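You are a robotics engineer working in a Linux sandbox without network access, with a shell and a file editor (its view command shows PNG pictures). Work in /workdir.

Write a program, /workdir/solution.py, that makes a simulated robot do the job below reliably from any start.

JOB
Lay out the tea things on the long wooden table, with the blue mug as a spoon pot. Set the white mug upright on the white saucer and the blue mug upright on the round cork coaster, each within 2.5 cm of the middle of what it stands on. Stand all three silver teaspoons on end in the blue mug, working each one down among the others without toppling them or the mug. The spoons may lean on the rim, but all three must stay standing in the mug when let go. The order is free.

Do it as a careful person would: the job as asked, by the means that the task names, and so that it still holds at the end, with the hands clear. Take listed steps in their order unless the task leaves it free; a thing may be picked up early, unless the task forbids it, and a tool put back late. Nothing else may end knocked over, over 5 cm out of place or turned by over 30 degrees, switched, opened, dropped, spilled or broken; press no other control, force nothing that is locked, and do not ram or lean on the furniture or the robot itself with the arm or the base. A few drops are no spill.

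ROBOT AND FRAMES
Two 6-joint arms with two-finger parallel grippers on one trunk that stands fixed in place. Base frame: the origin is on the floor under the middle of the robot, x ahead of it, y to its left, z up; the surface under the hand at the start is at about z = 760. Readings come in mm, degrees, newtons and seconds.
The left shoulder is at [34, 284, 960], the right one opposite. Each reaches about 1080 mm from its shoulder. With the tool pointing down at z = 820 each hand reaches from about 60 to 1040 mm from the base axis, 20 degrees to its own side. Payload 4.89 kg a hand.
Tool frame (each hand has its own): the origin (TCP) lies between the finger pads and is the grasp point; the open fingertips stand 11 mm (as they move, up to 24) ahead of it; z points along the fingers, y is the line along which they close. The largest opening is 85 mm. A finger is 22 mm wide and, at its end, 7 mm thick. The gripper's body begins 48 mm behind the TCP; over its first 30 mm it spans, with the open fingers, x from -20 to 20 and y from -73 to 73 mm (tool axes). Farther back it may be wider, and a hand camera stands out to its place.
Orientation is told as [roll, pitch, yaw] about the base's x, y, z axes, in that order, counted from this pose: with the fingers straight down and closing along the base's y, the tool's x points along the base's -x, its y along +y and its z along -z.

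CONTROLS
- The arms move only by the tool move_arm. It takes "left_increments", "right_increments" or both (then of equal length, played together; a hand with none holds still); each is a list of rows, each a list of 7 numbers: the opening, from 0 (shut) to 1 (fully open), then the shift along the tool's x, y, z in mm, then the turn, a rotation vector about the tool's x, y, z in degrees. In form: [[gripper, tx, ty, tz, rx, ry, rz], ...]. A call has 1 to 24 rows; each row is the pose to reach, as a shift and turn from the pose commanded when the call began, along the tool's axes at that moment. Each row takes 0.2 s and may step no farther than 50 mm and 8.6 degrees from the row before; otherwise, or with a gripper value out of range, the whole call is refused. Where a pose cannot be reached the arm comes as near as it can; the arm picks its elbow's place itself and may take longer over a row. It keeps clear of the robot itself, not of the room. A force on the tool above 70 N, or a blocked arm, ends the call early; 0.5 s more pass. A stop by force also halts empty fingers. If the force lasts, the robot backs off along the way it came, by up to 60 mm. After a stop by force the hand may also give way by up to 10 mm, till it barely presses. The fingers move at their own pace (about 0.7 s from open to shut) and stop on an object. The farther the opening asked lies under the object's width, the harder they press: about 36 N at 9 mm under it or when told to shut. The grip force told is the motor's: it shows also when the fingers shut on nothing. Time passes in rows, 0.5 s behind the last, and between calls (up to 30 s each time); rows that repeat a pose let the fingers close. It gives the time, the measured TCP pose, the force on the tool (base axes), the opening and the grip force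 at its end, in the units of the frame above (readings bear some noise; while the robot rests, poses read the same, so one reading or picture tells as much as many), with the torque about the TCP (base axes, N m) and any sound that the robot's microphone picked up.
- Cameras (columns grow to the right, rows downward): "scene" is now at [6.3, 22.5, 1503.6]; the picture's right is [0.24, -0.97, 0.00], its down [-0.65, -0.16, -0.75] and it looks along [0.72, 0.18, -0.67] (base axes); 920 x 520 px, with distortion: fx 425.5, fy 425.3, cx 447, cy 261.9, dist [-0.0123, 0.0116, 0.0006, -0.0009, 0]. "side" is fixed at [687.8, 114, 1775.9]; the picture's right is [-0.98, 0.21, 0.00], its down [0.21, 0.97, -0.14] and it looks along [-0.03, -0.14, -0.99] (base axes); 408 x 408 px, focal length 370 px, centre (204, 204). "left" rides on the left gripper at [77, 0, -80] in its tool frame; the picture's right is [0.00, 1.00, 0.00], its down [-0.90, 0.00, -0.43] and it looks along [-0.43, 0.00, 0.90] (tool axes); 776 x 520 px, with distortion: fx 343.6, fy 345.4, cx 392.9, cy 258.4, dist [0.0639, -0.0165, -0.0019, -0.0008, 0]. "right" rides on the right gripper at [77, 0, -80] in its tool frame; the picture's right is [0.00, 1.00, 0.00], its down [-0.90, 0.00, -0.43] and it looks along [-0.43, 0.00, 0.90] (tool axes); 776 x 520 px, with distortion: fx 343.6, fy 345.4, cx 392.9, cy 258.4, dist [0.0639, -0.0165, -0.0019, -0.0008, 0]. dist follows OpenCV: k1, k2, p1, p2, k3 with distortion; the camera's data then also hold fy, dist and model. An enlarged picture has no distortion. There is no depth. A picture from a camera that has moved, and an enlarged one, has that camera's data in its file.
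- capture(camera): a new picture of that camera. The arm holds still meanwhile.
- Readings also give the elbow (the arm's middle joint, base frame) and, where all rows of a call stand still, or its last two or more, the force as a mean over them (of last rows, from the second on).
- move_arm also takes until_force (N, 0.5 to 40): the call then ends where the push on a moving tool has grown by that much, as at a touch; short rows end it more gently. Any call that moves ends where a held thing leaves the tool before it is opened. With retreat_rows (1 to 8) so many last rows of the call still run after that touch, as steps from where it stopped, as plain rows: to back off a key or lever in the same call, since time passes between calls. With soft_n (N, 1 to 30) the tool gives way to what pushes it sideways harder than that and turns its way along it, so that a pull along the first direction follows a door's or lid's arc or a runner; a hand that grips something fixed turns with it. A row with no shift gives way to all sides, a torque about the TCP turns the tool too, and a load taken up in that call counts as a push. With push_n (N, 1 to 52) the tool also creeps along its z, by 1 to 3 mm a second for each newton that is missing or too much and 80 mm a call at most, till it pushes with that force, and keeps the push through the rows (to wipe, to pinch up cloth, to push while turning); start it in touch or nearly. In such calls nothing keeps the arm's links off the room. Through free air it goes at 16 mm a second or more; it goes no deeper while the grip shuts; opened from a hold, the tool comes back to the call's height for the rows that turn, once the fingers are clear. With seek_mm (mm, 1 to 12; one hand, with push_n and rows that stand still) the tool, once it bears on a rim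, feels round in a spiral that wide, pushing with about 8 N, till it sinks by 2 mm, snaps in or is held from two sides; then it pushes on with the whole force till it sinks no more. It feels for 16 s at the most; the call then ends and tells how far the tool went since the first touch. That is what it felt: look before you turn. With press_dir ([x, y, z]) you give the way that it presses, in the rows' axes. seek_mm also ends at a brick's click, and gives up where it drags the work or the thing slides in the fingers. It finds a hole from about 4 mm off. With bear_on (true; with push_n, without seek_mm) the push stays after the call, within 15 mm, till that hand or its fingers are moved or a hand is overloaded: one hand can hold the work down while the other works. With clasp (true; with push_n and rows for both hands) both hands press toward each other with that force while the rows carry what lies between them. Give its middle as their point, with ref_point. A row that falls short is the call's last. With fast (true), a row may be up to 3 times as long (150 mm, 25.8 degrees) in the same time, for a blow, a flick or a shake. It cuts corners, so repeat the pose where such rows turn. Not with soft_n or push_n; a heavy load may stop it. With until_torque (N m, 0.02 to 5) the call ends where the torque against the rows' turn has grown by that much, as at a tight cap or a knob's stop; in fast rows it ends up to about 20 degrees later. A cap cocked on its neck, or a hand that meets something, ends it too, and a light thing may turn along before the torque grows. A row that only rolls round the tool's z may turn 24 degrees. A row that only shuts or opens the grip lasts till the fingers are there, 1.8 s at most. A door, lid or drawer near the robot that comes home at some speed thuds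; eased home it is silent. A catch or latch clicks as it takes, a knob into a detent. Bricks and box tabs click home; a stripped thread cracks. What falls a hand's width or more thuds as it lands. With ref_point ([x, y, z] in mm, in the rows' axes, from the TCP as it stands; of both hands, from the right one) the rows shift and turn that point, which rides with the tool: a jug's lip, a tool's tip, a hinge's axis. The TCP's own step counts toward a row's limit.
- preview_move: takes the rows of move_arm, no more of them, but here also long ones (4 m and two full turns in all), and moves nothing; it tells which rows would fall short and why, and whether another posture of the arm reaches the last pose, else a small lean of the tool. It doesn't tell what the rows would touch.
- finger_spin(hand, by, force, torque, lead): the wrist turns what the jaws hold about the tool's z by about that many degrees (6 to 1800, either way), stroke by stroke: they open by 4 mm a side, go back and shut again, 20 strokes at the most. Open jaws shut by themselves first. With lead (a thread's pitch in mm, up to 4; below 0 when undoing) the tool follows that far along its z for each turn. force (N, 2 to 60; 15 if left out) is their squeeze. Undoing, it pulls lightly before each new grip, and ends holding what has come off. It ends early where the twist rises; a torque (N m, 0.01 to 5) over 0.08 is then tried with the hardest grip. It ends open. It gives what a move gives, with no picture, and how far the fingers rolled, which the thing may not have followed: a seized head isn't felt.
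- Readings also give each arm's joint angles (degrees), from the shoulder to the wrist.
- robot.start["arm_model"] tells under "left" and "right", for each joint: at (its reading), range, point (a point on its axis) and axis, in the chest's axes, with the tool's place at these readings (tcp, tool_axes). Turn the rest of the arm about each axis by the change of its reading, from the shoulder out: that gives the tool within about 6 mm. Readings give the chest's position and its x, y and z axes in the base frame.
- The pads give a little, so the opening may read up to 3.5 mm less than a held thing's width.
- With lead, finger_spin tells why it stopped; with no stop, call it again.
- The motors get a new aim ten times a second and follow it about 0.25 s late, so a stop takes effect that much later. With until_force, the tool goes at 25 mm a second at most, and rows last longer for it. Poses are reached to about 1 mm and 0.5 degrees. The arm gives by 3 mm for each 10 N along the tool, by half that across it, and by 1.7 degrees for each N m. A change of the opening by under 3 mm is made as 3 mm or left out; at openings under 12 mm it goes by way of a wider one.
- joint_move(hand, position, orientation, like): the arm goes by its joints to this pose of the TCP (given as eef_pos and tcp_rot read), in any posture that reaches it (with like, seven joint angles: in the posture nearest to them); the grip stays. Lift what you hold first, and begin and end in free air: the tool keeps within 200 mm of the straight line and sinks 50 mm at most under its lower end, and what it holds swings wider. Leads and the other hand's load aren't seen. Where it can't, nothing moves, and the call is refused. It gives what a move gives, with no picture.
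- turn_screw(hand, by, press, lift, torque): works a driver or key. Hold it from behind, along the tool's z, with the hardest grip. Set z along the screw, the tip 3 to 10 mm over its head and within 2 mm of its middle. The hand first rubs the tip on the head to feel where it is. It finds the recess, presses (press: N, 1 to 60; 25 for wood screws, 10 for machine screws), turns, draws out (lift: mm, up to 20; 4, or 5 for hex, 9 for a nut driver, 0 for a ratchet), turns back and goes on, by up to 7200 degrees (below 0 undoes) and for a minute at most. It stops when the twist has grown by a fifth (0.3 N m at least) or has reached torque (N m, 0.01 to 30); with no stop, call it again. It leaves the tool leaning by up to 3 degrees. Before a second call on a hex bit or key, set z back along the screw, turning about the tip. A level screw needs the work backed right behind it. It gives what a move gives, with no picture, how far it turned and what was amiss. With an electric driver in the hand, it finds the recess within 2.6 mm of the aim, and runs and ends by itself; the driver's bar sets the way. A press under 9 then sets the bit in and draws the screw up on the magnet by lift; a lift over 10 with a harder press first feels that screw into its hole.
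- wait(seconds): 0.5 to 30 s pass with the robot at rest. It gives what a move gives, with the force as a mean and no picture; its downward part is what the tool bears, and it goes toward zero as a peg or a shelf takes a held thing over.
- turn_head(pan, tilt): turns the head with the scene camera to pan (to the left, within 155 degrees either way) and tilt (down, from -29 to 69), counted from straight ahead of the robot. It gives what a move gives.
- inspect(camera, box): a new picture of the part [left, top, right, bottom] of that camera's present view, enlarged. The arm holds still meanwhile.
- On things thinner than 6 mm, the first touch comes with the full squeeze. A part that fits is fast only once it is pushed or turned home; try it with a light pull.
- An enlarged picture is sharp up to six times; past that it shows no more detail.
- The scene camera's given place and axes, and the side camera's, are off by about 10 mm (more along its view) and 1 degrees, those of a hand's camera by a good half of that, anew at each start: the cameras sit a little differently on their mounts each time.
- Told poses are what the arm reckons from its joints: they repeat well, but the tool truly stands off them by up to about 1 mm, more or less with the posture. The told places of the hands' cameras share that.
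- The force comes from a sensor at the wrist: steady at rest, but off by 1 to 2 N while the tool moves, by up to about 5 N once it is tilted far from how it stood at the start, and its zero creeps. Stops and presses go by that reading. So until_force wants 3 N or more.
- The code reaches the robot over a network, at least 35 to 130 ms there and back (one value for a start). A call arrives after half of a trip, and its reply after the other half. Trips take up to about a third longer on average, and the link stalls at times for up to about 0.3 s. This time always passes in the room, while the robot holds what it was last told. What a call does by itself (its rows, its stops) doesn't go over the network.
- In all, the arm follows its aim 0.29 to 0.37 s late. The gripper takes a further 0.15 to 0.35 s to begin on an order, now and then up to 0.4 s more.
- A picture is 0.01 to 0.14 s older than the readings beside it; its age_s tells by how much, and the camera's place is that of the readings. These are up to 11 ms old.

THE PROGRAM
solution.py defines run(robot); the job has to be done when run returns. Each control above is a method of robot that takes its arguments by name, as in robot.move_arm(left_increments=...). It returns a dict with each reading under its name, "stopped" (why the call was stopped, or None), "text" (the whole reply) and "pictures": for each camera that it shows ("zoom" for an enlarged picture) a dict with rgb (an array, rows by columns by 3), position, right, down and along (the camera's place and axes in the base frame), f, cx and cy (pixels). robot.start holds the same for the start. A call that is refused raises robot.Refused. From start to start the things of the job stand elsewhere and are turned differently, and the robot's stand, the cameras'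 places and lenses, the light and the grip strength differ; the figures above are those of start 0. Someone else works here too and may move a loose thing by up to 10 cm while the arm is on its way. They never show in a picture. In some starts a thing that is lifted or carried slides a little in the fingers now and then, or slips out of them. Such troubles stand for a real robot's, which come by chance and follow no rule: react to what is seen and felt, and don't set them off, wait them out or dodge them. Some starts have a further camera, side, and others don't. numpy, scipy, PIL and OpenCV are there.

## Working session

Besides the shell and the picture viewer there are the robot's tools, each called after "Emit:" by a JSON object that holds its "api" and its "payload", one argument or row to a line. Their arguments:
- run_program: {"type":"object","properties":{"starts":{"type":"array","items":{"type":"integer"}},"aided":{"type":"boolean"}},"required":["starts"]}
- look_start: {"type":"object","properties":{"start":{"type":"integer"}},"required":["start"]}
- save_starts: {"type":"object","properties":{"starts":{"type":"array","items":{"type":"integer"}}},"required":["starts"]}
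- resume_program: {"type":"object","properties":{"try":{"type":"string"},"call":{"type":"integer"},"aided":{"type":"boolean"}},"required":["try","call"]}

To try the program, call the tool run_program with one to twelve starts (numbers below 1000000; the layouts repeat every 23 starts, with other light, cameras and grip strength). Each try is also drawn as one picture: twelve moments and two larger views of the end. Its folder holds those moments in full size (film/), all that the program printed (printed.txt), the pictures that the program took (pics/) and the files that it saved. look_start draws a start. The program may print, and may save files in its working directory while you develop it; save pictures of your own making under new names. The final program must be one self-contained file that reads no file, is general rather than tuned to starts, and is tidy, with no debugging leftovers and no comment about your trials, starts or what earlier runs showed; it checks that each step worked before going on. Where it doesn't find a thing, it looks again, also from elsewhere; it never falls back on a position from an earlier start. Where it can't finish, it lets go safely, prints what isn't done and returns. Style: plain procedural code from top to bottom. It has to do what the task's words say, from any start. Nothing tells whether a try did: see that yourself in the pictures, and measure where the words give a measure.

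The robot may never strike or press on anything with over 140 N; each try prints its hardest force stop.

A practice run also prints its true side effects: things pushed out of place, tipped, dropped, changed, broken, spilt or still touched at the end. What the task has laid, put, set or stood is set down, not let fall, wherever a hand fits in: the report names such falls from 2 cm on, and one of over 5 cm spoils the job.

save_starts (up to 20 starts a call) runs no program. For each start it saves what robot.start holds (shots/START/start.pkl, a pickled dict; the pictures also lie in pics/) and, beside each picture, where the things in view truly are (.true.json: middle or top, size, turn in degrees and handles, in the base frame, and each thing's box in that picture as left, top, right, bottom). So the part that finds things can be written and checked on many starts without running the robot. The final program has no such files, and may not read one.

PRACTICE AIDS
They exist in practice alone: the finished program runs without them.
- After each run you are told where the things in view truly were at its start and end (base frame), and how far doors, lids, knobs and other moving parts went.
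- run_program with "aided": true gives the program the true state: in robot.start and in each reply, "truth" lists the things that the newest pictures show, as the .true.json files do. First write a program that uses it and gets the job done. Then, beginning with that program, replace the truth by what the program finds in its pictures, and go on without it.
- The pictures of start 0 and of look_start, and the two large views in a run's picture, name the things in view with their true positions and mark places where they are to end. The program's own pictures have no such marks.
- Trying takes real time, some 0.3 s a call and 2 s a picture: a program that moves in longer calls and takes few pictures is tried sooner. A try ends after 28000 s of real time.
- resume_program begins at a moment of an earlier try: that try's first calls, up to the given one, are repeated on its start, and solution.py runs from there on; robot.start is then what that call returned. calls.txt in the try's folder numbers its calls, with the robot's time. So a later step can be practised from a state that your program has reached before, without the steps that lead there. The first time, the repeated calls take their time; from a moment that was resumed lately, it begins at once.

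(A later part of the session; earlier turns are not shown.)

View /workdir/dev/m1.png

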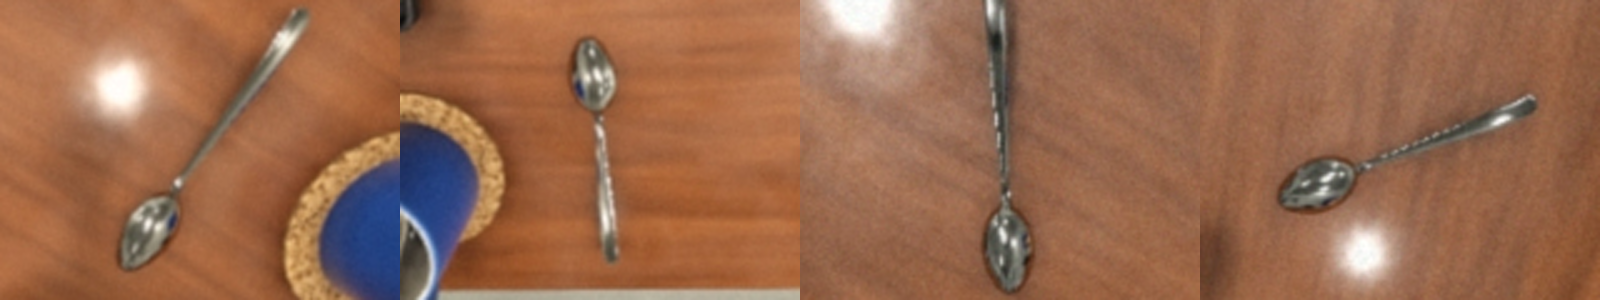

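```bash
cd /workdir && ls && cat dev/build.sh && cat dev/hook.py && wc -l src/*.py && cat src/a_kin.py
```

```text
__pycache__
dev
pics
runs
shots
solution.py
src
start0
#!/bin/sh
cd /workdir; cat src/*.py dev/hook.py "$@" > solution.py; python -m py_compile solution.py && python -m pyflakes solution.py 2>/dev/null | head; true


import pickle, traceback, time
np.set_printoptions(precision=1, suppress=True, linewidth=200)
LOG = []; CALLS = [0]; LAST = {}
def fmt(a):
    if isinstance(a, float): return f"{a:.2f}"
    if isinstance(a, (tuple, list)): return "(" + " ".join(fmt(x) for x in a) + ")"
    if isinstance(a, dict): return " ".join(f"{k}:{fmt(v)}" for k, v in a.items())
    return str(a)
def debug(*a):
    with open("debug.txt", "a") as out: print(f"[{CALLS[0]} {state.get('clock')} p{len(LOG)}]", *[fmt(x) for x in a], file=out)
class Spy:
    def __init__(s, r): s.r = r; s.start = r.start; s.Refused = r.Refused
    def __getattr__(s, n):
        def f(**k):
            r = getattr(s.r, n)(**k); CALLS[0] += 1
            if n == "move_arm":
                h = "left" if "left_increments" in k else "right"
                with open("moves.txt", "a") as out: print(CALLS[0], r["clock"], h, len(k[h + "_increments"]), r[h + "_eef_pos"], r[h + "_tcp_rot"], "F", r[h + "_force"], "w", r[h + "_gripper_width"], r[h + "_grip_force"], (r["stopped"] or "")[:75], r.get("sound", ""), file=out)
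                LAST["keys"] = list(r)
            if r.get("stopped") and "as much as was asked" not in r["stopped"]: debug("STOP", r["stopped"][:150])
            if n in ("capture", "inspect"):
                LOG.append(dict(call=CALLS[0], truth=r.get("truth"), state={a: b for a, b in state.items() if a not in ("pictures", "text", "truth", "arm_model")},
                                mount=dict(mount_error), things=dict(things), handles=dict(handles), lying=list(lying), standing=list(standing), opening=dict(opening)))
            return r
        return f
plain_snap = snap
def snap(robot, camera, box=None):
    p = plain_snap(robot, camera, box)
    LOG[-1]["picture"] = dict(p, rgb=cv2.imencode(".jpg", p["rgb"], [cv2.IMWRITE_JPEG_QUALITY, 98, cv2.IMWRITE_JPEG_SAMPLING_FACTOR, cv2.IMWRITE_JPEG_SAMPLING_FACTOR_444])[1])
    return p
plain_run = run
def run(robot):
    t = time.time()
    try: plain_run(Spy(robot))
    except Exception: traceback.print_exc(file=__import__("sys").stdout)
    pickle.dump(dict(log=LOG, colours=colour_reference, room={k: v for k, v in room.items() if k != "distance"}), open("log.pkl", "wb"))
    debug("end", time.time() - t)
  180 src/a_kin.py
  387 src/b_vis.py
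  290 src/c_plan.py
  205 src/d_move.py
  161 src/e_job.py
 1223 total
"""Lay out the tea things: each mug on its stand, three teaspoons on end in the blue mug.

Lengths are in mm and angles in degrees, in the robot's base frame.
"""
import cv2
import numpy as np
from scipy import ndimage
from scipy.optimize import least_squares
from scipy.spatial.distance import cdist
from scipy.spatial.transform import Rotation, Slerp

TABLE = 760.0
UP = np.array([0.0, 0.0, 1.0])
TOOL_DOWN = np.diag([-1.0, 1.0, -1.0])
HANDS = ("left", "right")
OTHER = {"left": "right", "right": "left"}
MIRROR = {"left": np.array([1.0, -1.0, 1.0]), "right": np.ones(3)}

# The right arm; the left one is its mirror image.
ARM_BASE = np.array([60.0, -420.0, 960.0])
UPPER_ARM, FOREARM, WRIST_SIDE, WRIST_LINK, TOOL_LENGTH = 425.0, 392.0, 134.0, 100.0, 242.0
JOINT_LOW = np.array([-75.0, -60.0, 14.0, -55.0, 25.0, -171.0])
JOINT_HIGH = np.array([100.0, 105.0, 156.0, 255.0, 155.0, 171.0])
FULL_OPEN = 85.0
CAMERA_PLACE = np.array([77.0, 0.0, -80.0])

MUG_RADIUS, MUG_HEIGHT, MUG_FLOOR, MUG_WALL = 39.0, 95.0, 7.0, 3.5
STAND_TOP = TABLE + 6.0
STAND_OF = {"blue mug": "coaster", "white mug": "saucer"}
SPOON_HALF = 70.0

state = {}                                  # the robot's newest readings
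opening = {hand: FULL_OPEN for hand in HANDS}
mount_error = {camera: np.zeros(6) for camera in ("scene",) + HANDS}
room = {}                                   # maps of the table and of the clutter on it
things = {}                                 # the middle of the foot of each mug and stand
handles = {}                                # the bearing of each mug's handle
lying, standing = [], []                    # origin and axes of the spoons on the table and in the mug
random = np.random.default_rng(0)


# ---------------------------------------------------------------- geometry

def turn(axis, degrees):
    """Rotation matrices about a base axis, for one angle or an array of them."""
    degrees = np.asarray(degrees, float)
    vectors = degrees.reshape(-1, 1) * np.eye(3)["xyz".index(axis)]
    return Rotation.from_rotvec(vectors, degrees=True).as_matrix().reshape(degrees.shape + (3, 3))


def tool_axes(yaw, tilt=0.0, roll=0.0):
    """Fingers down, leaning by tilt toward the heading yaw; the camera is on the side behind."""
    return turn("z", yaw) @ turn("y", np.negative(tilt)) @ turn("x", roll) @ TOOL_DOWN


def heading(degrees):
    a = np.radians(degrees)
    return np.stack([np.cos(a), np.sin(a), np.zeros_like(a)], -1)


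def bearing(vector):
    return np.degrees(np.arctan2(vector[..., 1], vector[..., 0]))


def wrap(degrees):
    return (np.asarray(degrees) + 180.0) % 360.0 - 180.0


def flat_distance(a, b):
    return np.linalg.norm((np.asarray(a) - b)[..., :2], axis=-1)


def unit(vectors):
    return vectors / np.linalg.norm(vectors, axis=-1, keepdims=True)


def at_height(point, z):
    return np.array([point[0], point[1], z], float)


def apply(matrices, vectors):
    return (matrices @ np.asarray(vectors, float)[..., None])[..., 0]


def inverse_kinematics(hand, p, axes):
    """Elbow-up joint angles for tool poses. Out of reach, the elbow angle is zero."""
    m = MIRROR[hand]
    tx, tz = axes[..., 0] * m, axes[..., 2] * m
    wrist = p * m - TOOL_LENGTH * tz - ARM_BASE
    radius = np.hypot(wrist[..., 0], wrist[..., 1])
    pan = np.arctan2(wrist[..., 1], wrist[..., 0]) - np.arcsin(np.minimum(WRIST_SIDE / radius, 1))
    u = heading(np.degrees(pan))
    swivel = np.arccos(np.clip((tz * np.cross(UP, u)).sum(-1), -1, 1))
    pitch = np.arctan2(-(tz * u).sum(-1), -tz[..., 2])
    w = np.cos(pitch)[..., None] * u - np.sin(pitch)[..., None] * UP
    end = wrist - WRIST_LINK * w
    out, high = (end * u).sum(-1), end[..., 2]
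    cosine = (out ** 2 + high ** 2 - UPPER_ARM ** 2 - FOREARM ** 2) / (2 * UPPER_ARM * FOREARM)
    elbow = np.arccos(np.clip(cosine, -1, 1))
    lift = np.arctan2(out, high) - np.arctan2(FOREARM * np.sin(elbow), UPPER_ARM + FOREARM * np.cos(elbow))
    roll = np.arctan2(-(tx * np.cross(tz, w)).sum(-1), -(tx * w).sum(-1))
    return np.degrees(np.stack([pan, lift, elbow, lift + elbow - pitch, swivel, roll], -1))


def forward_kinematics(hand, q):
    """Tool position, tool axes and the middles of the spheres that cover the arm's links."""
    pan, lift, elbow, bend, swivel, roll = np.moveaxis(np.radians(q)[..., None], -2, 0)
    u = heading(np.degrees(pan[..., 0]))
    v = np.cross(UP, u)
    pitch = lift + elbow - bend
    w = np.cos(pitch) * u - np.sin(pitch) * UP
    tz = np.cos(swivel) * v - np.sin(swivel) * (np.cos(pitch) * UP + np.sin(pitch) * u)
    tx = -np.cos(roll) * w - np.sin(roll) * np.cross(tz, w)
    upper = UPPER_ARM * (np.sin(lift) * u + np.cos(lift) * UP)
    fore = FOREARM * (np.sin(lift + elbow) * u + np.cos(lift + elbow) * UP)
    end = ARM_BASE + upper + fore
    wrist = end + WRIST_SIDE * v + WRIST_LINK * w
    links = [ARM_BASE + t * upper + 138 * v for t in np.linspace(0, 1, 8)]
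    links += [ARM_BASE + upper + side * v for side in (-5, 70, 155)]
    links += [end - t * fore + 7 * v for t in np.linspace(0.12, 0.88, 7)]
    links += [end + side * v for side in (-10, 35, 85, WRIST_SIDE)]
    links += [wrist - back * w for back in (125, 50)] + [wrist + ahead * tz for ahead in (-25, 20, 60)]
    m = MIRROR[hand]
    tx, tz = tx * m, tz * m
    axes = np.stack([tx, np.cross(tz, tx), tz], -1)
    return wrist * m + TOOL_LENGTH * tz, axes, np.stack(links, -2) * m


LINK_RADII = np.array([62.0] * 8 + [68.0] * 3 + [50.0] * 7 + [48.0] * 9)
PAD_SPHERES, FINGER_SPHERES = 8, 21


def gripper_spheres(width):
    """Rows of x, y, z and radius in the tool frame: pads, fingers, body, then the camera."""
    y = width / 2
    reach = np.sqrt(57.2 ** 2 - (y - 5.5) ** 2) - 43.7
    pad = [(x, y + 4, z + reach, 8) for x in (-6, 6) for z in (5, -8)]
    finger = [(0, y + 10, reach - 21, 16), (0, y + 17, reach - 33, 17), (0, y / 2 + 36, reach / 2 - 47, 17),
              (0, 50 + y / 6, -62, 18), (0, y / 2 + 14, -48, 21), (0, 22, -75, 26)]
    both = [(x, side * y, z, r) for part in (pad, finger) for x, y, z, r in part for side in (-1, 1)]
    body = [(0, 0, -72, 30), (0, 0, -108, 41), (0, 0, -145, 42), (-48, 0, -83, 23), (-48, 0, -105, 23),
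            (55, 0, -105, 15), (83, 0, -91, 24)]
    return np.array(both + body, float)


def placed(spheres, origin, axes):
    """Spheres given in a thing's own frame, in the base frame; origin and axes may be arrays of poses."""
    middles = origin[..., None, :] + spheres[:, :3] @ np.swapaxes(axes, -1, -2)
    return np.concatenate([middles, np.broadcast_to(spheres[:, 3:], middles.shape[:-1] + (1,))], -1)


def arm_spheres(hand, q, width):
    """The spheres of the gripper, followed by those of the arm's links."""
    p, axes, links = forward_kinematics(hand, q)
    links = np.concatenate([links, np.broadcast_to(LINK_RADII[:, None], links.shape[:-1] + (1,))], -1)
    return np.concatenate([placed(gripper_spheres(width), p, axes), links], -2)


def within_limits(q):
    return ((q > JOINT_LOW) & (q < JOINT_HIGH)).all(-1)


def tool_pose(hand):
    axes = Rotation.from_euler("xyz", state[hand + "_tcp_rot"], degrees=True).as_matrix() @ TOOL_DOWN
    return np.array(state[hand + "_eef_pos"], float), axes


def joints(hand):
    return np.delete(np.array(state[hand + "_joint angles"], float), 2)


def grip_width(hand):
    return state[hand + "_gripper_width"]


def note(reply):
    state.update(reply)
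    return reply
```

```bash
cd /workdir && cat src/b_vis.py
```

```text
# ---------------------------------------------------------------- pictures

def camera_frame(view, error=None):
    """Position and axes (right, down, along) of a view's camera, corrected for its mount."""
    error = mount_error[view["camera"]] if error is None else error
    told = np.column_stack([view["right"], view["down"], view["along"]])
    return view["position"] + told @ error[:3], told @ Rotation.from_rotvec(error[3:], degrees=True).as_matrix()


def project(view, points):
    """Pixel columns and rows of points; those behind or far beside the camera fall outside."""
    eye, axes = camera_frame(view)
    local = (np.asarray(points, float) - eye) @ axes
    depth = np.maximum(local[..., 2], 1.0)
    x, y = local[..., 0] / depth, local[..., 1] / depth
    k1, k2, p1, p2, k3 = view.get("dist", np.zeros(5))
    r2 = np.minimum(x * x + y * y, 2.2)
    gain = 1 + r2 * (k1 + r2 * (k2 + r2 * k3)) + np.clip(2 * p1 * y + 2 * p2 * x, -0.05, 0.05)
    column = view["f"] * (x * gain + p2 * r2)
    row = view.get("fy", view["f"]) * (y * gain + p1 * r2)
    ahead = local[..., 2] > 1
    return (np.where(ahead, np.clip(column + view["cx"], -4e3, 4e3), -4e3).astype(np.float32),
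            np.where(ahead, np.clip(row + view["cy"], -4e3, 4e3), -4e3).astype(np.float32))


def sample(view, points, *layers):
    """The named layers of a view at the places where the points show."""
    columns, rows = project(view, points)
    shape = columns.shape
    grid = columns.reshape(-1, shape[-1]), rows.reshape(-1, shape[-1])
    return [cv2.remap(view[layer], *grid, cv2.INTER_LINEAR).reshape(shape) for layer in layers]


def blank_out(view, points):
    """Mark the outline of these points as telling nothing about what lies behind."""
    outline = np.column_stack(project(view, points))
    outline = outline[outline[:, 0] > -4e3]
    if len(outline) > 2:
        cv2.fillConvexPoly(view["seen"], cv2.convexHull(outline.round().astype(np.int32)), 0.0)


def ramp(values, zero, one):
    return np.clip((values - zero) / (one - zero), 0, 1).astype(np.float32)


def plane_grid(centre, half, step, z):
    """Points of a level rectangle, indexed by x and then y."""
    x, y = (c + step * np.arange(-(h // step), h // step + 1) for c, h in zip(centre[:2], np.broadcast_to(half, 2)))
    return np.stack(np.broadcast_arrays(x[:, None], y[None, :], float(z)), -1)


BALL = np.array([(x, y, z) for x in (-1, 0, 1) for y in (-1, 0, 1) for z in (-1, 0, 1) if (x, y, z) != (0, 0, 0)], float)
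BALL /= np.linalg.norm(BALL, axis=1, keepdims=True)
AREA_MIDDLE, AREA_HALF = np.array([660.0, 0.0, TABLE]), np.array([480.0, 720.0])
WOOD_TINT = np.array([0.48, 0.35])          # log(red / green), log(green / blue), counted from grey
colour_reference = {}


def log_chroma(rgb):
    level = np.log(rgb.astype(np.float32) + 6)
    return np.stack([level[..., 0] - level[..., 1], level[..., 1] - level[..., 2]], -1)


def learn_colours(camera, pictures):
    """How the table's wood and grey things look to this camera."""
    on_table, anywhere = [], []
    for picture in pictures:
        rgb = cv2.blur(picture["rgb"], (3, 3))
        columns, rows = project(picture, plane_grid(AREA_MIDDLE, (220, 350), 8, TABLE))
        inside = (columns > 0) & (columns < rgb.shape[1]) & (rows > 0) & (rows < 0.63 * rgb.shape[0])
        on_table.append(rgb[rows[inside].astype(int), columns[inside].astype(int)])
        anywhere.append(rgb[::4, ::4].reshape(-1, 3))
    on_table, anywhere = log_chroma(np.concatenate(on_table)), np.concatenate(anywhere)
    anywhere = log_chroma(anywhere[(anywhere.max(1) > 70) & (anywhere.max(1) < 245)])
    wood = np.median(on_table[on_table.sum(1) > np.percentile(on_table.sum(1), 25)], 0)
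    grey = wood - WOOD_TINT
    for radius in (0.3, 0.2, 0.15):
        near = anywhere[np.linalg.norm(anywhere - grey, axis=1) < radius]
        grey = np.median(near, 0) if len(near) > 50 else grey
    colour_reference[camera] = grey, wood - grey


def make_view(picture):
    """A picture with its colour layers and a mask of what the robot itself doesn't hide."""
    view = dict(picture)
    grey, wood = colour_reference[view["camera"]]
    rgb = cv2.GaussianBlur(picture["rgb"].astype(np.float32), (0, 0), 0.6)
    chroma = log_chroma(rgb) - grey
    brown = (chroma @ wood / (wood @ wood)).astype(np.float32)
    yellow = (chroma @ np.array([-wood[1], wood[0]]) / (wood @ wood)).astype(np.float32)
    view["light"] = np.sqrt(rgb[..., 1] * 255)
    view["brown"] = brown
    view["wood"] = ramp(brown, 0.45, 0.65) * ramp(np.abs(yellow), 0.3, 0.2)
    view["cork"] = ramp(brown, 0.25, 0.4) * ramp(yellow, 0.08, 0.2)
    view["blue"] = ramp(brown, -0.25, -0.5)
    view["white"] = ramp(np.hypot(brown, yellow), 0.5, 0.3) * ramp(rgb[..., 1], 20, 45)
    view["metal"] = ramp(brown, 0.9, 0.15)
    view["yellow"] = ramp(yellow, 0.6, 1.0) * ramp(brown, 0.4, 0.7)
    strongest = rgb.max(-1)
    view["dark"] = ramp(strongest / np.percentile(strongest[view["wood"] >= view["wood"].max()], 60), 0.55, 0.4)
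    mask_robot(view)
    return view


def mask_robot(view):
    view["seen"] = np.ones(view["rgb"].shape[:2], np.float32)
    for sphere in view["robot"]:
        blank_out(view, sphere[:3] + (1.08 * sphere[3] + 3.5) * BALL)


def sharpness(view, points):
    """Pixels per square mm of table at these points."""
    eye = camera_frame(view)[0]
    distance = np.linalg.norm(points - eye, axis=-1)
    return view["f"] ** 2 * max(eye[2] - TABLE, 1) / distance ** 3


# ---------------------------------------------------------------- round things

# Height of the outline over the foot, its edges (radius, brighter outward or inward), colour inside.
ROUND = {"mug": (MUG_HEIGHT, ((39.5, -1), (35.5, 0.6)), "white"),
         "glass": (92.0, ((40.5, 0.7), (37.0, -0.7)), "seen"),
         "saucer": (19.0, ((75.0, -1),), "white"),
         "coaster": (5.0, ((49.8, -1),), "cork")}


def correlate(image, kernel):
    return cv2.filter2D(image, -1, kernel.astype(np.float32), borderType=cv2.BORDER_CONSTANT)


def outline_match(view, kind, centre, half, step, foot):
    """For each place of a grid, how well the round thing's outline fits, and how much of it shows."""
    height, edges, colour = ROUND[kind]
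    outer = edges[0][0]
    margin = int(outer / step) + 4
    grid = plane_grid(centre, np.add(half, margin * step), step, foot + height)
    light, seen, inside = sample(view, grid, "light", "seen", colour)
    light = cv2.GaussianBlur(light, (0, 0), max(0.6, 0.8 / step))
    seen = cv2.erode(seen, np.ones((5, 5)))
    gx, gy = np.gradient(light, step)
    norm = seen / np.sqrt(gx ** 2 + gy ** 2 + 16)
    offsets = plane_grid((0, 0), margin * step, step, 0)
    r = np.maximum(np.linalg.norm(offsets, axis=-1), 1e-6)
    rings = [np.exp(-0.5 * ((r - radius) / (0.6 * step + 0.4)) ** 2) for radius, _ in edges]
    kernel = sum(weight * ring / ring.sum() for ring, (_, weight) in zip(rings, edges))
    fit = correlate(gx * norm, kernel * offsets[..., 0] / r) + correlate(gy * norm, kernel * offsets[..., 1] / r)
    shown = correlate(seen, rings[0] / rings[0].sum())
    disc = (r < outer - 3) / (r < outer - 3).sum()
    filled = correlate(inside * seen, disc) / np.maximum(correlate(seen, disc), 0.02)
    core = (slice(margin, -margin),) * 2
    return grid[core], (fit * ramp(filled, 0.3, 0.75))[core], shown[core]


def round_candidates(views, kind, centre, half, foot=TABLE, slack=3.0, count=1):
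    """The best places for a round thing with their scores; the views may disagree by slack."""
    total, weight = 0.0, 0.0
    window = np.ones((2 * int(slack / 2) + 1,) * 2)
    for view in views:
        grid, fit, shown = outline_match(view, kind, centre, half, 2.0, foot)
        total, weight = total + cv2.dilate(fit, window), weight + shown
    score = cv2.GaussianBlur(total / np.maximum(weight, max(0.3, 0.25 * len(views))), (0, 0), max(0.5, slack / 4))
    found = []
    for _ in range(count):
        best = np.unravel_index(score.argmax(), score.shape)
        found.append((at_height(grid[best], foot), float(score[best])))
        score[flat_distance(grid, grid[best]) < 60] = -1
    return found


def fit_round(views, kind, guess, half):
    """The exact place near a guess, the score, and how many whole outlines it rests on."""
    total, weight = 0.0, 0.0
    for view in views:
        grid, fit, shown = outline_match(view, kind, guess, half, 0.5, guess[2])
        total, weight = total + fit, weight + shown
    best = np.unravel_index(total.argmax(), total.shape)
    share = np.maximum(total - 0.85 * total[best], 0) * (flat_distance(grid, grid[best]) < 4) + 1e-12
    place = (grid * share[..., None]).sum((0, 1)) / share.sum()
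    return at_height(place, guess[2]), float(total[best] / max(weight[best], 0.2)), float(weight[best])


def calibrate(views, landmarks, rough):
    """Find how each camera sits on its mount, so that all views agree on the round things."""
    cameras = list(mount_error)
    rays = []
    for index, (kind, guess) in enumerate(landmarks):
        for view in views:
            start = guess
            if rough:
                start = round_candidates([view], kind, guess, 90 if view["camera"] == "scene" else 30, slack=0)[0][0]
            place, score, shown = fit_round([view], kind, start, 6)
            if score > 0.5 and shown > 0.8:
                eye, axes = camera_frame(view)
                rays.append((index, view, (place + ROUND[kind][0] * UP - eye) @ axes))
    spread = np.concatenate([[7, 7, 10, 1, 1, 1]] + [[4, 4, 6, 0.4, 0.4, 0.4]] * 2)
    first = np.concatenate([mount_error[camera] for camera in cameras] + [guess[:2] for _, guess in landmarks])

    def misfit(x):
        errors, places = x[:18].reshape(3, 6), x[18:].reshape(-1, 2)
        misses = []
        for index, view, ray in rays:
            eye, axes = camera_frame(view, errors[cameras.index(view["camera"])])
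            ray = axes @ ray
            hit = eye + ray * (TABLE + ROUND[landmarks[index][0]][0] - eye[2]) / ray[2]
            misses += list((hit[:2] - places[index]) * 900 / np.linalg.norm(ray))
        return np.concatenate([misses, x[:18] / spread, (x[18:] - first[18:]) / 50])

    x = least_squares(misfit, first, loss="soft_l1").x
    x = least_squares(misfit, x, loss="cauchy", f_scale=2.0).x
    mount_error.update(zip(cameras, x[:18].reshape(3, 6)))
    for view in views:
        mask_robot(view)
    return [(kind, at_height(place, TABLE)) for (kind, _), place in zip(landmarks, x[18:].reshape(-1, 2))]


def colour_share(views, points, colour):
    """How much of the points (along their last axis) shows in that colour, over all views."""
    total, weight = 0.0, 0.0
    for view in views:
        value, seen = sample(view, points, colour, "seen")
        total, weight = total + (value * seen).sum(-1), weight + seen.sum(-1)
    return total / np.maximum(weight, 1.0)


def blueness(views, foot):
    """How blue a mug's outer wall is, on the sides that face the cameras."""
    shares = []
    for view in views:
        eye = camera_frame(view)[0]
        if flat_distance(eye, foot) > MUG_RADIUS + 0.15 * (eye[2] - foot[2]):
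            wall = MUG_RADIUS * heading(bearing(eye - foot) + np.linspace(-35, 35, 8))
            points = (foot + wall + np.arange(25, 75, 10)[:, None, None] * UP).reshape(1, -1, 3)
            blue, seen = sample(view, points, "blue", "seen")
            if seen.mean() > 0.3:
                shares.append((blue * seen).sum() / seen.sum())
    return float(np.mean(shares)) if shares else 0.5


HANDLE_LOOP = np.array([(56, 79), (64, 77), (70, 69), (72, 59), (70, 48), (65, 38), (57, 29)], float)


def handle_bearing(views, name, foot):
    angles = np.arange(-180.0, 180.0, 3.0)
    points = foot + heading(angles)[:, None] * HANDLE_LOOP[:, :1] + HANDLE_LOOP[:, 1:] * UP
    share = colour_share(views, points, name.split()[0])
    return float(angles[ndimage.gaussian_filter1d(share, 1.5, mode="wrap").argmax()])


# ---------------------------------------------------------------- spoons

def spoon_shape(grow):
    """A lying spoon's outline, widened by grow, in its own frame: x toward the bowl, z from the table."""
    along = np.arange(-64.0, 18.0, 4.0)
    width = np.interp(along, [-45, 15], [4.2, 1.9]) + grow
    height = np.interp(along, [-45, 15], [2.0, 13.0])
    handle = [np.column_stack([along, side * np.maximum(width, 0), height]) for side in (-1, 1)]
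    end = heading(np.linspace(120, 240, 7)) * (4.2 + grow) + [-65.8, 0, 2]
    bowl = heading(np.linspace(-150, 150, 30)) * [22.5 + grow, 14 + grow, 0] + [47.5, 0, 10.5]
    return np.concatenate(handle + [end, end, bowl])


def metal_map(views, centre, half):
    """The views blended on the table's plane: where it isn't wood, and where any view reaches."""
    grid = plane_grid(centre, half, 1.5, TABLE + 7)
    total, weight = 0.0, 0.0
    for view in views:
        metal, seen = sample(view, grid, "metal", "seen")
        seen = seen * np.minimum(sharpness(view, grid), 0.6)
        total, weight = total + metal * seen, weight + seen
    return grid, np.where(weight > 0.01, total / np.maximum(weight, 0.01), 0.3).astype(np.float32)


def spoon_candidates(views, centre, half, count):
    """The best places and headings for a lying spoon, with their scores."""
    grid, metal = metal_map(views, centre, np.add(half, 90))
    offsets = plane_grid((0, 0), 84, 1.5, 0)
    best, best_yaw = np.full(metal.shape, -1.0), np.zeros(metal.shape)
    for yaw in np.arange(-180.0, 180.0, 4.0):
        x, y = offsets @ heading(yaw), offsets @ heading(yaw + 90)
        oval = np.hypot((x - 47.5) / 22.5, y / 14)
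        shaft = (x > -66) & (x < 15)
        parts = (shaft & (np.abs(y) < 2.2), shaft & (np.abs(y - 10) < 2.5), shaft & (np.abs(y + 10) < 2.5),
                 oval < 0.85, (oval > 1.25) & (oval < 1.55) & (x > 25), np.hypot(x + 78, y) < 4)
        handle, one_side, other_side, bowl, around, behind = (correlate(metal, part / part.sum()) for part in parts)
        slim, full = handle - np.maximum(one_side, other_side), bowl - around
        score = 0.5 * np.minimum(slim, full) + 0.2 * (slim + full) + 0.1 * (handle - behind)
        best_yaw[score > best] = yaw
        best = np.maximum(best, score)
    best[(np.abs(grid[..., :2] - centre[:2]) > half).any(-1)] = -1
    found = []
    for _ in range(count):
        peak = np.unravel_index(best.argmax(), best.shape)
        place, yaw = at_height(grid[peak], TABLE), best_yaw[peak]
        found.append((place, yaw, float(best[peak])))
        x, y = (grid - place) @ heading(yaw), (grid - place) @ heading(yaw + 90)
        best[(np.abs(x) < 80) & (np.abs(y) < 14) | (np.hypot(x, y) < 25)] = -1
        same_bowl = flat_distance(grid + 47.5 * heading(best_yaw), place + 47.5 * heading(yaw)) < 20
        best[same_bowl] = -1
    return found


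def fit_spoon(views, place, yaw):
    """The exact place and heading of a lying spoon near a guess, and the contrast along its outline."""
    inner, outer = spoon_shape(-1.8), spoon_shape(2.2)
    steps = np.array([(a, b, c) for a in range(-3, 4) for b in range(-3, 4) for c in range(-3, 4)], float)
    for size in (2.0, 0.8, 0.3):
        places = place + size * (steps[:, :1] * heading(yaw) + steps[:, 1:2] * heading(yaw + 90))
        yaws = yaw + size * steps[:, 2]
        back = np.swapaxes(turn("z", yaws), 1, 2)
        total, weight = 0.0, 0.0
        for view in views:
            metal_in, seen_in = sample(view, places[:, None] + inner @ back, "metal", "seen")
            metal_out, seen_out = sample(view, places[:, None] + outer @ back, "metal", "seen")
            seen = seen_in * seen_out * min(sharpness(view, place), 2.0)
            total, weight = total + ((metal_in - metal_out) * seen).sum(1), weight + seen.sum(1)
        contrast = total / max(weight.max(), 1.0)
        place, yaw = places[contrast.argmax()], float(wrap(yaws[contrast.argmax()]))
    return place, yaw, float(contrast.max())


# ---------------------------------------------------------------- what stands in the way

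CELL = 8.0
CELLS = plane_grid(AREA_MIDDLE, AREA_HALF, CELL, TABLE)


def carve_heights(views):
    """The table's outline and an upper bound on the height of what stands on it.

    A point in the air is free once bare wood has been seen through it.
    """
    for view in views:
        view["bare"] = cv2.erode(view["wood"] * (1 - view["dark"]), np.ones((2, 2))) * view["seen"]
    votes = sum(sample(view, CELLS, "bare")[0] > 0.6 for view in views)
    parts, _ = ndimage.label(ndimage.binary_opening(votes >= 2, iterations=2))
    largest = parts == np.bincount(parts[parts > 0]).argmax()
    corners = cv2.boxPoints(cv2.minAreaRect(np.argwhere(largest)[:, ::-1].astype(np.float32)))
    table = cv2.fillConvexPoly(np.zeros(votes.shape, np.uint8), corners.round().astype(np.int32), 1) > 0
    heights, rising = np.zeros(votes.shape), ndimage.binary_erosion(table, iterations=2)
    for height in np.arange(CELL, 248, CELL):
        rising &= sum(sample(view, CELLS + height * UP, "bare")[0] > 0.6 for view in views) == 0
        heights[rising] = height
    return table, heights


def find_upright(views, colour, height, radius):
    """The best place for a thing whose section at that height is a disc of one colour, and its score."""
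    grid = plane_grid(AREA_MIDDLE, AREA_HALF, 4.0, TABLE + height)
    layers = [sample(view, grid, colour, "seen") for view in views]
    share = sum(value * seen for value, seen in layers) / np.maximum(sum(seen for _, seen in layers), 2.0)
    r = np.linalg.norm(plane_grid((0, 0), radius + 16, 4.0, 0), axis=-1)
    disc, ring = r <= radius, (r > radius + 2) & (r <= radius + 16)
    score = correlate(share, disc / disc.sum() - 0.5 * ring / ring.sum())
    best = np.unravel_index(score.argmax(), score.shape)
    return at_height(grid[best], TABLE), float(score[best])


def map_room(views):
    """Map the table and the clutter on it: everything but the things of the job."""
    table, heights = carve_heights(views)
    for name, foot in things.items():
        heights[flat_distance(CELLS, foot) < (62 if name != "saucer" else 84)] = 0
        if name in handles:
            heights[flat_distance(CELLS, foot + 60 * heading(handles[name])) < 28] = 0
    for spheres in (placed(SPOON_SPHERES, *spoon) for spoon in lying):
        heights[(cdist(CELLS.reshape(-1, 3)[:, :2], spheres[:, :2]).min(1) < 16).reshape(heights.shape)] = 0
    heights = ndimage.grey_opening(heights, size=(2, 2))
    # Shiny and clear things let the wood show, so they are put in by their known shapes.
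    kettle, bottle = find_upright(views, "dark", 5, 93), find_upright(views, "yellow", 210, 14)
    glass = round_candidates(views, "glass", AREA_MIDDLE, AREA_HALF)[0]
    for (foot, score), outline in ((kettle, ((94, 20), (82, 216), (35, 240))), (bottle, ((36, 165), (20, 218))),
                                   (glass, ((43, 94),))):
        for radius, height in outline if score > 0.27 else ():
            heights = np.maximum(heights, height * (flat_distance(CELLS, foot) <= radius))
    solid = heights[..., None] >= np.maximum(CELL * np.arange(46), 1)
    room["distance"] = ndimage.distance_transform_edt(~solid) * CELL - CELL / 2
    room["bare"] = ndimage.distance_transform_edt(heights == 0) * CELL
    room["inside"] = ndimage.distance_transform_edt(table) * CELL
    room["ends"] = CELLS[table][:, 1].min() + 20, CELLS[table][:, 1].max() - 20
    room["heights"] = heights


def map_value(cells, points):
    index = np.rint((points[..., :2] - CELLS[0, 0, :2]) / CELL).astype(int)
    return cells[np.clip(index[..., 0], 0, cells.shape[0] - 1), np.clip(index[..., 1], 0, cells.shape[1] - 1)]
```

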